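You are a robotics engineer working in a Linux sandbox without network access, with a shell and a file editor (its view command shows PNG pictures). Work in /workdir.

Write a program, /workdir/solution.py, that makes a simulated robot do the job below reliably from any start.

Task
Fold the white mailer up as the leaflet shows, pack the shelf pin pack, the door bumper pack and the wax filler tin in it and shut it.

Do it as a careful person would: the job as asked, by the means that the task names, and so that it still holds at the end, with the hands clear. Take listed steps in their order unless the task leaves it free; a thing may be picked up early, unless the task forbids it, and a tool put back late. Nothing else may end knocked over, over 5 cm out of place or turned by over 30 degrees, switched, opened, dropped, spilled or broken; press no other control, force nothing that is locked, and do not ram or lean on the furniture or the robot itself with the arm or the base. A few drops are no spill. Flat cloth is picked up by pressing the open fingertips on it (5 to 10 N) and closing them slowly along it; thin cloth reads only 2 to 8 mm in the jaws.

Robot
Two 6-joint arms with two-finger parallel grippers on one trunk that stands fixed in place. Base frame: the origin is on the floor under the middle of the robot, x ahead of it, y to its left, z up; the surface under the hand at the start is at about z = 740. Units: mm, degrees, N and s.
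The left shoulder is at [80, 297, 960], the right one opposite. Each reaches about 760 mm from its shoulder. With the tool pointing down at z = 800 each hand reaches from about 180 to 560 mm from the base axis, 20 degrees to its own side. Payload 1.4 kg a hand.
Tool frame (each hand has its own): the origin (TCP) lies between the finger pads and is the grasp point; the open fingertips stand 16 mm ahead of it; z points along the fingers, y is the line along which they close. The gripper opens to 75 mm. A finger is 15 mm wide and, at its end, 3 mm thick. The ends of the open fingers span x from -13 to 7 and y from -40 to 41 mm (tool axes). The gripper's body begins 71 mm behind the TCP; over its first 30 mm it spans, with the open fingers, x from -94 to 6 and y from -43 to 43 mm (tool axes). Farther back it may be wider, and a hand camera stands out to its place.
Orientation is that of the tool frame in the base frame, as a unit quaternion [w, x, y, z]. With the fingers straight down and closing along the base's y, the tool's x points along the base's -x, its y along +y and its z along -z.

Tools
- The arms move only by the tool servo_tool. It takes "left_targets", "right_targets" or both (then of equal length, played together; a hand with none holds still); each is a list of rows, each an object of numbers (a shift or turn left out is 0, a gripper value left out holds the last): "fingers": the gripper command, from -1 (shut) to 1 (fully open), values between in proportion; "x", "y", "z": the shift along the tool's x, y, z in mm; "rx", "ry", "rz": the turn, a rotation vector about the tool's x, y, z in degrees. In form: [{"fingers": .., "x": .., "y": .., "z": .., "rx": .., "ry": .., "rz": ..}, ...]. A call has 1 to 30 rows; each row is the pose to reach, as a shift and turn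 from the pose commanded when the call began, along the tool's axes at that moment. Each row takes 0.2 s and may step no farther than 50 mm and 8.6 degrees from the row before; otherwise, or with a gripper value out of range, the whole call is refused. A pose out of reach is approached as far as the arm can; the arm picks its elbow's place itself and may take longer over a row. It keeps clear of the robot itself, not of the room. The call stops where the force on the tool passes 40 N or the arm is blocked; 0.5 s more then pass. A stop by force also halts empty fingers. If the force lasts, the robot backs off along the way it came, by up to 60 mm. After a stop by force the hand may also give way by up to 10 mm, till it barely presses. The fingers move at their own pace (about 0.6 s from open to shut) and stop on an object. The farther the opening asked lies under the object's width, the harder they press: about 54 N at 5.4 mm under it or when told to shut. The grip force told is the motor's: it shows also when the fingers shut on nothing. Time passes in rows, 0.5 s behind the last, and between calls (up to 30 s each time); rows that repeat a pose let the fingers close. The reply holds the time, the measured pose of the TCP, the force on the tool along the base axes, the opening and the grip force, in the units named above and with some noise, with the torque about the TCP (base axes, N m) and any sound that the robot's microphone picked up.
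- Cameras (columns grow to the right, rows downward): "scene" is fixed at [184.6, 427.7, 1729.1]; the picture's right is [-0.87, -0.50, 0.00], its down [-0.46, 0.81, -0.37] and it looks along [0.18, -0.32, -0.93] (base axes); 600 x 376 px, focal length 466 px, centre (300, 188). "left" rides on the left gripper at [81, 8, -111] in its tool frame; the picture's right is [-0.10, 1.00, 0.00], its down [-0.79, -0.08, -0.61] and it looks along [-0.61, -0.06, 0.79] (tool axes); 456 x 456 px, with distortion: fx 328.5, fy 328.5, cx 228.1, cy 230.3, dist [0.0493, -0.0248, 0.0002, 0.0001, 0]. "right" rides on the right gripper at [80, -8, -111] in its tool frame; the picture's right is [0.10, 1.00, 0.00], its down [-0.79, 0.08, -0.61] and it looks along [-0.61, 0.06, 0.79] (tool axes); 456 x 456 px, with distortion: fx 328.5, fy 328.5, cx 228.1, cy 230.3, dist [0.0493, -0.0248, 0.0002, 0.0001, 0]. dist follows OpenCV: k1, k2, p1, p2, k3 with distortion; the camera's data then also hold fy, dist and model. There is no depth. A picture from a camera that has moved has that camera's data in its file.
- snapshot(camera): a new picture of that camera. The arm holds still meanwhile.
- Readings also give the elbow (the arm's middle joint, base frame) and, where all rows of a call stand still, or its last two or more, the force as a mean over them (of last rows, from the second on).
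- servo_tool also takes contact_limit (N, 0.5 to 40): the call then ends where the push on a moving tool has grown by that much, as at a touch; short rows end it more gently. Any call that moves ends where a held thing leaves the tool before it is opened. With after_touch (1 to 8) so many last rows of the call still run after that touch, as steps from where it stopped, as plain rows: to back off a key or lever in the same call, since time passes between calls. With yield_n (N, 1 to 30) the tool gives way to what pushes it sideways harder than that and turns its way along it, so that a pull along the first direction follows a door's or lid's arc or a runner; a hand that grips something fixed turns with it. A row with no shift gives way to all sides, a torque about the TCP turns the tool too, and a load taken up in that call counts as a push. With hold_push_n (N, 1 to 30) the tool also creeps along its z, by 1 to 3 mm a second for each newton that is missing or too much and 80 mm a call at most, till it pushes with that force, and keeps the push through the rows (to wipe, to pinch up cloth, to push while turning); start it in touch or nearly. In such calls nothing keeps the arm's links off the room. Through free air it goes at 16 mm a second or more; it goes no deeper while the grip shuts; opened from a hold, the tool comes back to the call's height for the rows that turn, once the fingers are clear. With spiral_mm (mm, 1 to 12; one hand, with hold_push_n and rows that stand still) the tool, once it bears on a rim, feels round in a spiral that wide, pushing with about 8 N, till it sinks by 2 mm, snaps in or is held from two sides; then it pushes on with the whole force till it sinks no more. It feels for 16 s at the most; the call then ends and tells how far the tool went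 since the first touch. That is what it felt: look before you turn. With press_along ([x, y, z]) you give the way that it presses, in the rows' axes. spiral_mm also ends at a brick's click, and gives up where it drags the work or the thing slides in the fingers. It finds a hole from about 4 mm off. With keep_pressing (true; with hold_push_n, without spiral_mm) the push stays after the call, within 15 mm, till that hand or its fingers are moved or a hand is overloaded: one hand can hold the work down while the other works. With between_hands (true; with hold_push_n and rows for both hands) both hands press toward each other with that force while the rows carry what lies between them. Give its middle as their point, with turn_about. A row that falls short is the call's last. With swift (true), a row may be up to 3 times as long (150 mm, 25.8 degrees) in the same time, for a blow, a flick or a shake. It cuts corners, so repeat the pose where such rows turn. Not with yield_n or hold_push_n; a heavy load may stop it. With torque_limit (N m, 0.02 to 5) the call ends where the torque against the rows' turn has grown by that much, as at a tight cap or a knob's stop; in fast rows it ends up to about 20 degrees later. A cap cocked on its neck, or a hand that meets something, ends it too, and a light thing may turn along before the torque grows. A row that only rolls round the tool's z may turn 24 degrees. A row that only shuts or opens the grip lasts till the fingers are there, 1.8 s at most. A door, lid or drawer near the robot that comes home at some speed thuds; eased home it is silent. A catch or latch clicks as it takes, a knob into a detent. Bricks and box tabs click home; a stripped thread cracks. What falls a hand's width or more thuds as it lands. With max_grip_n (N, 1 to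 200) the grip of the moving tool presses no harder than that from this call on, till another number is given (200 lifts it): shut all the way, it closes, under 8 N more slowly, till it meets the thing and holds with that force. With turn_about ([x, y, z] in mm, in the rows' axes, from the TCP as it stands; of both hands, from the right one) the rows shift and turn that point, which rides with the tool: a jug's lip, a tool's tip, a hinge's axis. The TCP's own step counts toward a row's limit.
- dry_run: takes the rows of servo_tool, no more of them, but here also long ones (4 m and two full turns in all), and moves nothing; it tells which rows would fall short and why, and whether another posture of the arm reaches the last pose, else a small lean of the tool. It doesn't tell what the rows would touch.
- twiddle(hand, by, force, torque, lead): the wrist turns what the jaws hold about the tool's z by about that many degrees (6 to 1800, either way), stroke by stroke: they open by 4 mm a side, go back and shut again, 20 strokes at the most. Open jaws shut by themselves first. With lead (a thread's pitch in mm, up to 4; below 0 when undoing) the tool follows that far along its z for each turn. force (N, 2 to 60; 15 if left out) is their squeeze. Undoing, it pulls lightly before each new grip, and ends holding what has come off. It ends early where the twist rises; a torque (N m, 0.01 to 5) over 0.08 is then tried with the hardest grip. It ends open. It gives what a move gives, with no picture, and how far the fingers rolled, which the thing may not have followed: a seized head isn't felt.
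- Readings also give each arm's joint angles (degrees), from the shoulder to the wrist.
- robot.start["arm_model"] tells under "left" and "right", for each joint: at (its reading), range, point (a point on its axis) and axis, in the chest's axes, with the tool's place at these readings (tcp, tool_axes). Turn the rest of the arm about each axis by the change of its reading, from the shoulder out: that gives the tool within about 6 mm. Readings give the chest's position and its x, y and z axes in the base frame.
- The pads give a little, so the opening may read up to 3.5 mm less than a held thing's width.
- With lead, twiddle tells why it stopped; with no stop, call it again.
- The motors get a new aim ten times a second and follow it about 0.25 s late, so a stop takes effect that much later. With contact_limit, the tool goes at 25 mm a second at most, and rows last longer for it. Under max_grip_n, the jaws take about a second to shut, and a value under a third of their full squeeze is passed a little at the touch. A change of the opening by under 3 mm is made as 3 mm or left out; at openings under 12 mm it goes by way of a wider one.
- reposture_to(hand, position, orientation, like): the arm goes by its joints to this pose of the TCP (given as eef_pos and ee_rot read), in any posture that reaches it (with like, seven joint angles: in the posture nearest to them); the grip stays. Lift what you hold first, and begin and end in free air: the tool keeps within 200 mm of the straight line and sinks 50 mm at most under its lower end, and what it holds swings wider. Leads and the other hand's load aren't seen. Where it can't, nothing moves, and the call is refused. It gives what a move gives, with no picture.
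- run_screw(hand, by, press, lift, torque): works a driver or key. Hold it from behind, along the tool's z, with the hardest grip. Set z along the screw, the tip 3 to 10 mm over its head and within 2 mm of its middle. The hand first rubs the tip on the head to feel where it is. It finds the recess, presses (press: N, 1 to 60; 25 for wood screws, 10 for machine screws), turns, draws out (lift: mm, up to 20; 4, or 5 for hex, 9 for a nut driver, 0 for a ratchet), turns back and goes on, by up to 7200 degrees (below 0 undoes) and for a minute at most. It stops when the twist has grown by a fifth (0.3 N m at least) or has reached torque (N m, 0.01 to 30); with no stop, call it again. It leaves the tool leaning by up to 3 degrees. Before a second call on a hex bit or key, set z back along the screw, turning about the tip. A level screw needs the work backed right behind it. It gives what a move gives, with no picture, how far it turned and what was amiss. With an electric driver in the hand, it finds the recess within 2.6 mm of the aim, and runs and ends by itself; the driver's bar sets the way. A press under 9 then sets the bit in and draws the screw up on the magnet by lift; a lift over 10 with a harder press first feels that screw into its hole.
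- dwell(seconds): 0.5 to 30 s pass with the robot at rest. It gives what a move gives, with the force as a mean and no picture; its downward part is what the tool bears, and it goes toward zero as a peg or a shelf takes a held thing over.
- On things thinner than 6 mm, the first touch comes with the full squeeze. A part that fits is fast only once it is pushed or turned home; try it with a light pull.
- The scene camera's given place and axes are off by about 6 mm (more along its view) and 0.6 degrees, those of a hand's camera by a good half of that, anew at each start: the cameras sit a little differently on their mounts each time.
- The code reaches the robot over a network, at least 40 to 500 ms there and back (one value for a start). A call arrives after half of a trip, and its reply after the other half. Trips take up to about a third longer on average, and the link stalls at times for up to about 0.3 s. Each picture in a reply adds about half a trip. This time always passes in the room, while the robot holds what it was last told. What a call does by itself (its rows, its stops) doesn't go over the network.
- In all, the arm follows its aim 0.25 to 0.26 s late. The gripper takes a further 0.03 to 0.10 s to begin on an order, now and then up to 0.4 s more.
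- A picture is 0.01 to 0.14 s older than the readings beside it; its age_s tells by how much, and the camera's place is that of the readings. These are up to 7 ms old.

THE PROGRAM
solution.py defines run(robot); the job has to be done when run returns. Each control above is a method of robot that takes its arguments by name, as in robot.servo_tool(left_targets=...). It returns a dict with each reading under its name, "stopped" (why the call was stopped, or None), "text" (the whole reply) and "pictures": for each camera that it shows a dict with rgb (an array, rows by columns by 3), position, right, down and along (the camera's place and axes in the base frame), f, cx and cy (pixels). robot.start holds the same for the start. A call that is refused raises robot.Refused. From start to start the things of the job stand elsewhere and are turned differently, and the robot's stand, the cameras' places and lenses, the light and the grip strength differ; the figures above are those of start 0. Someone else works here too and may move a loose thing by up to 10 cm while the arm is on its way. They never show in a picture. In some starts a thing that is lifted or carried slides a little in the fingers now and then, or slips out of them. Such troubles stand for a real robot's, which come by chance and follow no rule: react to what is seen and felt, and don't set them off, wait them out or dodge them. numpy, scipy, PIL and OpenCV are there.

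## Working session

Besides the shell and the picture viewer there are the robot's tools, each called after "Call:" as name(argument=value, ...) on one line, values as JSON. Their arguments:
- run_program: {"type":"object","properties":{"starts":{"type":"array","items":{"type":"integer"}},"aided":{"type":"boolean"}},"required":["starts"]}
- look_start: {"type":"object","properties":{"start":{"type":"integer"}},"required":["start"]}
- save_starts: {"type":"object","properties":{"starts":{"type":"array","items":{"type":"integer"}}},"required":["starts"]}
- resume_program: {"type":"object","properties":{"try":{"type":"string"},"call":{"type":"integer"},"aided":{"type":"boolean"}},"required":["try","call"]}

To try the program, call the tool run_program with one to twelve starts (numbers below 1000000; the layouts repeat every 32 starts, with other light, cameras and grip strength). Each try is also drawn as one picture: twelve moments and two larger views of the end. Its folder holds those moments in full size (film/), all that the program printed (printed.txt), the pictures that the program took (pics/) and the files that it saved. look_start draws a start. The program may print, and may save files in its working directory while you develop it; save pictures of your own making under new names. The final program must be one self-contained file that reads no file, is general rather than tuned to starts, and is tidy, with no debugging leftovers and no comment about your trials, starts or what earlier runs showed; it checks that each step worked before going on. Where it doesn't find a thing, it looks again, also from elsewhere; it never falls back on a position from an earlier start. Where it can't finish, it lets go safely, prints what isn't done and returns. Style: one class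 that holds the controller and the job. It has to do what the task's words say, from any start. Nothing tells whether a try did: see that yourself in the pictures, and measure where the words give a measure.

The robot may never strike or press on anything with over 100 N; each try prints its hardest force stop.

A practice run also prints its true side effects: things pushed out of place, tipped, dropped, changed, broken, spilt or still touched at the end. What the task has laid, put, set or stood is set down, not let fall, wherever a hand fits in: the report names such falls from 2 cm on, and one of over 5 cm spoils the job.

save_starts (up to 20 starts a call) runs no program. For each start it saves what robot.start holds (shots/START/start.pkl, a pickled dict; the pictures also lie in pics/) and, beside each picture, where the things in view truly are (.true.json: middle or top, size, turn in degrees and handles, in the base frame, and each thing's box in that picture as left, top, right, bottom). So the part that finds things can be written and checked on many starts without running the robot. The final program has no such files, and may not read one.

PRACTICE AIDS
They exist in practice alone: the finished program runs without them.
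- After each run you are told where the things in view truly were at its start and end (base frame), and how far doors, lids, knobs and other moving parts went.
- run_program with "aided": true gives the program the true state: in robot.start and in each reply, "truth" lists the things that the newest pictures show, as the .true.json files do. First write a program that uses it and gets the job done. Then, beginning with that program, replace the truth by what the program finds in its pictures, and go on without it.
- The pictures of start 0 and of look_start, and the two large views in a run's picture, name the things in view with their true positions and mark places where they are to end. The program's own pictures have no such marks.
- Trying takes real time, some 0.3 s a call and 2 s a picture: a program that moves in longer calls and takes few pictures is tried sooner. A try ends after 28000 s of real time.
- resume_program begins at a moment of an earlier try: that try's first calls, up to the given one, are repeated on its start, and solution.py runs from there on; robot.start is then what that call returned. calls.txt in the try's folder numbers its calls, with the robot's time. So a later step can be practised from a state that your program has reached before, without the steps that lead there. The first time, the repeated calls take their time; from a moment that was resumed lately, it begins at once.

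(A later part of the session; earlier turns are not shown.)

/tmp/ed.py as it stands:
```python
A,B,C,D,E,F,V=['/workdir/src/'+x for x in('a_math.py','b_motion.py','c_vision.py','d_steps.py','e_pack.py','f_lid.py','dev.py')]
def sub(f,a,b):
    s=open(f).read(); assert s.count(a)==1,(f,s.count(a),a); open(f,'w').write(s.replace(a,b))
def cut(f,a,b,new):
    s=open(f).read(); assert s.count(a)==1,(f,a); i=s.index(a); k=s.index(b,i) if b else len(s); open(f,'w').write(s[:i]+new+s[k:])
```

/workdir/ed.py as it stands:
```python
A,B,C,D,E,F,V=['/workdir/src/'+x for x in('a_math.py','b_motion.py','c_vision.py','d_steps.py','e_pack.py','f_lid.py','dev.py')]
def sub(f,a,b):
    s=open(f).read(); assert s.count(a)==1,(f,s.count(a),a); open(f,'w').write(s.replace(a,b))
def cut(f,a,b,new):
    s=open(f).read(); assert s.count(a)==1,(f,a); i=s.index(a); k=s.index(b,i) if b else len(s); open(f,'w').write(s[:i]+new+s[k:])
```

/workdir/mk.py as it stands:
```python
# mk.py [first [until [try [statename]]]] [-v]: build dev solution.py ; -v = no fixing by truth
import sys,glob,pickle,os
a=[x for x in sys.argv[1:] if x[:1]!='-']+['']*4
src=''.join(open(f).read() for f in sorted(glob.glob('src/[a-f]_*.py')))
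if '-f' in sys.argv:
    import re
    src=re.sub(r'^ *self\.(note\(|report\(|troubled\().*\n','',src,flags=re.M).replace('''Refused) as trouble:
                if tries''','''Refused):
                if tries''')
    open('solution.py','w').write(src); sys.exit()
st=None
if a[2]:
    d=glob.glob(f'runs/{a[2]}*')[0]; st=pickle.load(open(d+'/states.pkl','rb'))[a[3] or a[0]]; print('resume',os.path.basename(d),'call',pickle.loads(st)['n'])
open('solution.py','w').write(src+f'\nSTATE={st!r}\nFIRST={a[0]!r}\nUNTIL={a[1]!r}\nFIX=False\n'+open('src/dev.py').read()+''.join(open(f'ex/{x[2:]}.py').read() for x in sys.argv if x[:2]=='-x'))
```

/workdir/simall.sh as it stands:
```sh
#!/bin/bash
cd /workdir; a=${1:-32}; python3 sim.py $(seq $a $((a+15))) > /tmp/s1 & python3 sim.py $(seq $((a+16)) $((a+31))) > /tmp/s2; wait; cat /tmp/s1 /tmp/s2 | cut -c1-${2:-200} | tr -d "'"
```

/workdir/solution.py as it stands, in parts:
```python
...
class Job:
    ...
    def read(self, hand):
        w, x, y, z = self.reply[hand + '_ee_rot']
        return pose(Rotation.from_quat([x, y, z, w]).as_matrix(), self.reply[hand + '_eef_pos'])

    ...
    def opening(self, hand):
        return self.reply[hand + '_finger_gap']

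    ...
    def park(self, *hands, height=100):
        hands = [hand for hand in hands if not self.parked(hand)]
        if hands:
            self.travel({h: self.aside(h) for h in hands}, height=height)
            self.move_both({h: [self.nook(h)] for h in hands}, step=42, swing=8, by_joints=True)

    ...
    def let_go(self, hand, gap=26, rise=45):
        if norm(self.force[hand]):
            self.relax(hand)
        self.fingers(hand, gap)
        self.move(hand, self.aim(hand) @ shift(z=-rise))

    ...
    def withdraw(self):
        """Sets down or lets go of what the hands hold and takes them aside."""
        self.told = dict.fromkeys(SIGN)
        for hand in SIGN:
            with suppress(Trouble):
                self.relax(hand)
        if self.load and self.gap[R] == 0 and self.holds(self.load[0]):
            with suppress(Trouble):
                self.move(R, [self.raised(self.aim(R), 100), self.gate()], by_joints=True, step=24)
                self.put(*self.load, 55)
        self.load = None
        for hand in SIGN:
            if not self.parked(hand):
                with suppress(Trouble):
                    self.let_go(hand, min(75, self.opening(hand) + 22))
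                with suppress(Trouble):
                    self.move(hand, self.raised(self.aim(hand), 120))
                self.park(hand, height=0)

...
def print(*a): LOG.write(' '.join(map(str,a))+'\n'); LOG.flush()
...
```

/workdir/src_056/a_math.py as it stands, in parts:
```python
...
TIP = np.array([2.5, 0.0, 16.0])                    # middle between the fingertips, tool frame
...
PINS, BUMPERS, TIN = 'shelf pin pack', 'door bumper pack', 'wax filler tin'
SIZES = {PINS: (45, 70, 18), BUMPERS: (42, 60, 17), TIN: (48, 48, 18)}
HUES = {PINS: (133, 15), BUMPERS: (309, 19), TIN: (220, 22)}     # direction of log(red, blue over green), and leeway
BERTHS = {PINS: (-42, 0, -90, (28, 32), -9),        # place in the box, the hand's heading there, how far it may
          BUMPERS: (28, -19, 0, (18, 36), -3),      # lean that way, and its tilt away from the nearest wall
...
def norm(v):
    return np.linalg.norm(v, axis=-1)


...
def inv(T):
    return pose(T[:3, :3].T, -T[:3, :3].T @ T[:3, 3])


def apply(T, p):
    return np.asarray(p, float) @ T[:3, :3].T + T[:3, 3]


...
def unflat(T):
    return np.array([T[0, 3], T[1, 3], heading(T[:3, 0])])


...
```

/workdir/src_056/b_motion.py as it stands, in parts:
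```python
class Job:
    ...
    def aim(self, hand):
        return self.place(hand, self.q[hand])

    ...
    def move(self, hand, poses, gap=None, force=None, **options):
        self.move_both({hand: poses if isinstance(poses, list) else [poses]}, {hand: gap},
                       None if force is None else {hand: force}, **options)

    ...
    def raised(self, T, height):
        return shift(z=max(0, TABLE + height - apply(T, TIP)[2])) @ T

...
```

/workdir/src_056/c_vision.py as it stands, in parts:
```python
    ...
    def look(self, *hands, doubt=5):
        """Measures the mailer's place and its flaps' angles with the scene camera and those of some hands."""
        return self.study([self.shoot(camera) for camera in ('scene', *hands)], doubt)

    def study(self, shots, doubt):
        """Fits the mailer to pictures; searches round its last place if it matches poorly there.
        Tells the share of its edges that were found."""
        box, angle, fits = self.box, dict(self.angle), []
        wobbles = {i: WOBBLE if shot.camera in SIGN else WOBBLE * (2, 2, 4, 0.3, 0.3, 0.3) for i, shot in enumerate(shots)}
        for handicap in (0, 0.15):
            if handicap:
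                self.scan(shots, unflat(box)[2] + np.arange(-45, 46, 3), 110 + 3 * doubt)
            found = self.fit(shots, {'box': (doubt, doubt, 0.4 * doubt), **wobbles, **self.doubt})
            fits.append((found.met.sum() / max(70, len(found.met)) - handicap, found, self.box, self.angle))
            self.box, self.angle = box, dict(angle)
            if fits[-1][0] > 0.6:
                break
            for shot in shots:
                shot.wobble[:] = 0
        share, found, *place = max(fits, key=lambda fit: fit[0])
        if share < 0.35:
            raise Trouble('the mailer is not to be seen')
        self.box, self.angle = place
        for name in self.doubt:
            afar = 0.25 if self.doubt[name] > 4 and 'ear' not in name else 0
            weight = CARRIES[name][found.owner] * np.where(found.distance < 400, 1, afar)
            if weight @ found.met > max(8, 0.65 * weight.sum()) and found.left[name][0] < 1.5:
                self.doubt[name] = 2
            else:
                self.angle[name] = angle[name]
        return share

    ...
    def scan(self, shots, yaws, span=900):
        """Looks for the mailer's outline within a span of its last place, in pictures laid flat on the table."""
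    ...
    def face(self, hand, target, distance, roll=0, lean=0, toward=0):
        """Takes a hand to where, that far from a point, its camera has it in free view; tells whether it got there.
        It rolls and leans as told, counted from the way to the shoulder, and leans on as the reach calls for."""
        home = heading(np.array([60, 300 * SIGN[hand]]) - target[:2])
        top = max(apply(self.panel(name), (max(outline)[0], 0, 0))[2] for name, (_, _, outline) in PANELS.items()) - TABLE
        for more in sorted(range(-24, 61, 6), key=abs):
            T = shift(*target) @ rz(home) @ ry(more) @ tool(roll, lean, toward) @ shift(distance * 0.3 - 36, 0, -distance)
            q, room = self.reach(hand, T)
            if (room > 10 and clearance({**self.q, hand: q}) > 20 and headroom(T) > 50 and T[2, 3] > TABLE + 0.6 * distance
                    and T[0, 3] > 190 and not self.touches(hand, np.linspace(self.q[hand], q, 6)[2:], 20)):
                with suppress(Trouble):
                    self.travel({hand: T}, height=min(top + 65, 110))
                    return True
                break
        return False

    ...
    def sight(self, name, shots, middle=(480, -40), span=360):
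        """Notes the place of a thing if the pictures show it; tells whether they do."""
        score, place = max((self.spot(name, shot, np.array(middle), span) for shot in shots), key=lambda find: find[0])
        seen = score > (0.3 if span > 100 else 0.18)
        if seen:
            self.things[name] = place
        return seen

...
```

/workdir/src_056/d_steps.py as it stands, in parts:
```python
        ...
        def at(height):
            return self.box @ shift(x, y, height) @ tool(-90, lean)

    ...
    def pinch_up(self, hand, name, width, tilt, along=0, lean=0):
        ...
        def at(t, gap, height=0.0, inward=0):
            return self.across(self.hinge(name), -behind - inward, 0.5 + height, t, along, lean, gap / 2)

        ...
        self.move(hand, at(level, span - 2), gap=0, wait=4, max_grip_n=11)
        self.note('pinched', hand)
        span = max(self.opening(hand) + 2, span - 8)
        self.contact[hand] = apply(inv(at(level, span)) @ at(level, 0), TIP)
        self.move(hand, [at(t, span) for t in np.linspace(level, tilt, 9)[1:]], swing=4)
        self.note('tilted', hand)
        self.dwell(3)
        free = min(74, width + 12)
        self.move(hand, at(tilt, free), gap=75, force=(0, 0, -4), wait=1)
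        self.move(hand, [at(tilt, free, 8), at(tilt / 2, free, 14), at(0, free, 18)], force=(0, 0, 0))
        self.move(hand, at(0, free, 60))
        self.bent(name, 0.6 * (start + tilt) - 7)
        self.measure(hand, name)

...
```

```bash
cd /workdir && python3 - <<'E'
from ed import *
sub(A,"""HUES = {PINS: (133, 15), BUMPERS: (309, 19), TIN: (220, 22)}     # direction of log(red, blue over green), and leeway
""","""HUES = {PINS: (133, 15, 0.3),                       # direction of log(red, blue over green), its leeway,
        BUMPERS: (309, 19, 0.47),                   # and the match that tells the thing from others of like colour
        TIN: (220, 22, 0.3)}
""")
sub(C,"""        seen = score > (0.3 if span > 100 else 0.18)
""","""        expected = score and name in self.things and norm(np.subtract(place, self.things[name])[:2]) < 60
        seen = score > (0.18 if span < 100 else 0.3 if expected else HUES[name][2])
""")
sub(D,"""        self.move(hand, at(tilt, free), gap=75, force=(0, 0, -4), wait=1)
""","""        self.move(hand, [at(tilt, free)] * 2, gap=[0, 75], force=(0, 0, -4), wait=1)     # the arm is slower than the jaws
""")
sub(C,"""                self.scan(shots, unflat(box)[2] + np.arange(-45, 46, 3), 110 + 3 * doubt)
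""","""                self.scan(shots, unflat(box)[2] + 3 * np.arange(-doubt - 10, doubt + 11), 110 + 3 * doubt)
""")
sub(F,"""                with suppress(Trouble):
                    self.move(hand, self.raised(self.aim(hand), 120))
""","""                for height in (120, 180, 235) if norm(apply(inv(self.box) @ self.aim(hand), TIP)[:2]) < 130 else (120,):
                    with suppress(Trouble):
                        self.move(hand, self.raised(self.aim(hand), height), step=15)
""")
sub(F,"""            with suppress(Trouble):
                self.look(doubt=12)
            hand =""","""            with suppress(Trouble):
                self.look(doubt=16)
            hand =""")
E
grep -n "doubt=1[0-9]" src/[c-f]_*.py | cut -c1-150
```

```text
src/c_vision.py:131:    def bent(self, name, angle, doubt=12):
src/d_steps.py:85:        self.look(L, R, doubt=14)
src/d_steps.py:445:        self.approach(R, lambda: self.fin(R, 90, 44, 50), 34, doubt=12)
src/f_lid.py:174:                self.look(doubt=16)
src/f_lid.py:177:            self.look(hand, doubt=12)
```

```bash
cd /workdir && python3 - <<'E'
from ed import *
cut(F,"""                with suppress(Trouble):
                    self.let_go(hand, min(75""","""                self.park(hand, height=0)""","""                tip = apply(inv(self.box) @ self.aim(hand), TIP)
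                with suppress(Trouble):
                    self.let_go(hand, 75 if tip[2] > 72 else min(75, self.opening(hand) + 22))
                for height in (120, 180, 235) if norm(tip[:2]) < 130 else (120,):        # out over the lid
                    with suppress(Trouble):
                        self.move(hand, self.raised(self.aim(hand), height), step=15)
""")
E
python3 mk.py && ./simall.sh 32 2>&1 | tail -4; python3 mk.py -f && python3 -c "
import ast,re
s=open('solution.py').read(); t=ast.parse(s); print(len(s.splitlines()), [n.name for n in t.body if isinstance(n,ast.ClassDef)], max(map(len,s.splitlines())))
print(re.findall(r'.*(?:note|report|troubled|truth|print)\(.*',s))
names={n.name for n in ast.walk(t) if isinstance(n,ast.FunctionDef)}
print([n for n in names if len(re.findall(r'\b'+n+r'\b',s))<2])
"
```

```text
#61 ok 970 y 205 draws 1 fetch [(shel, 475, -80), (door, 565, -80), (wax, 355, -80)]
   front_ears   clear -0 (twist:1216 );
#62 ok 905 y 170 draws 0 fetch []
#63 ok 933 y 205 draws 0 fetch [(door, 525, -124)]
1853 ['Trouble', 'Job'] 131
['    def footprint(self, box):', '        return [outline for box in path for outline in self.footprint(box)]', '                xs = np.vstack(self.footprint(flat(0, 0, yaw)))[:, 0]', '        corners = np.vstack(self.footprint(self.box))', '            now, turning = self.footprint(self.box), self.swept(route)', '                self.fetch(name, self.footprint(self.box))', '                print(f\'Gave up: {trouble}. Not done: {", ".join(words for _, words in steps[k:])}.\')', "        print('The mailer is folded, packed and shut.')"]
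['__init__']
```

```bash
cd /workdir && cp -r src src_057 && cp solution.py final_057.py
```

```text
(no output)
```

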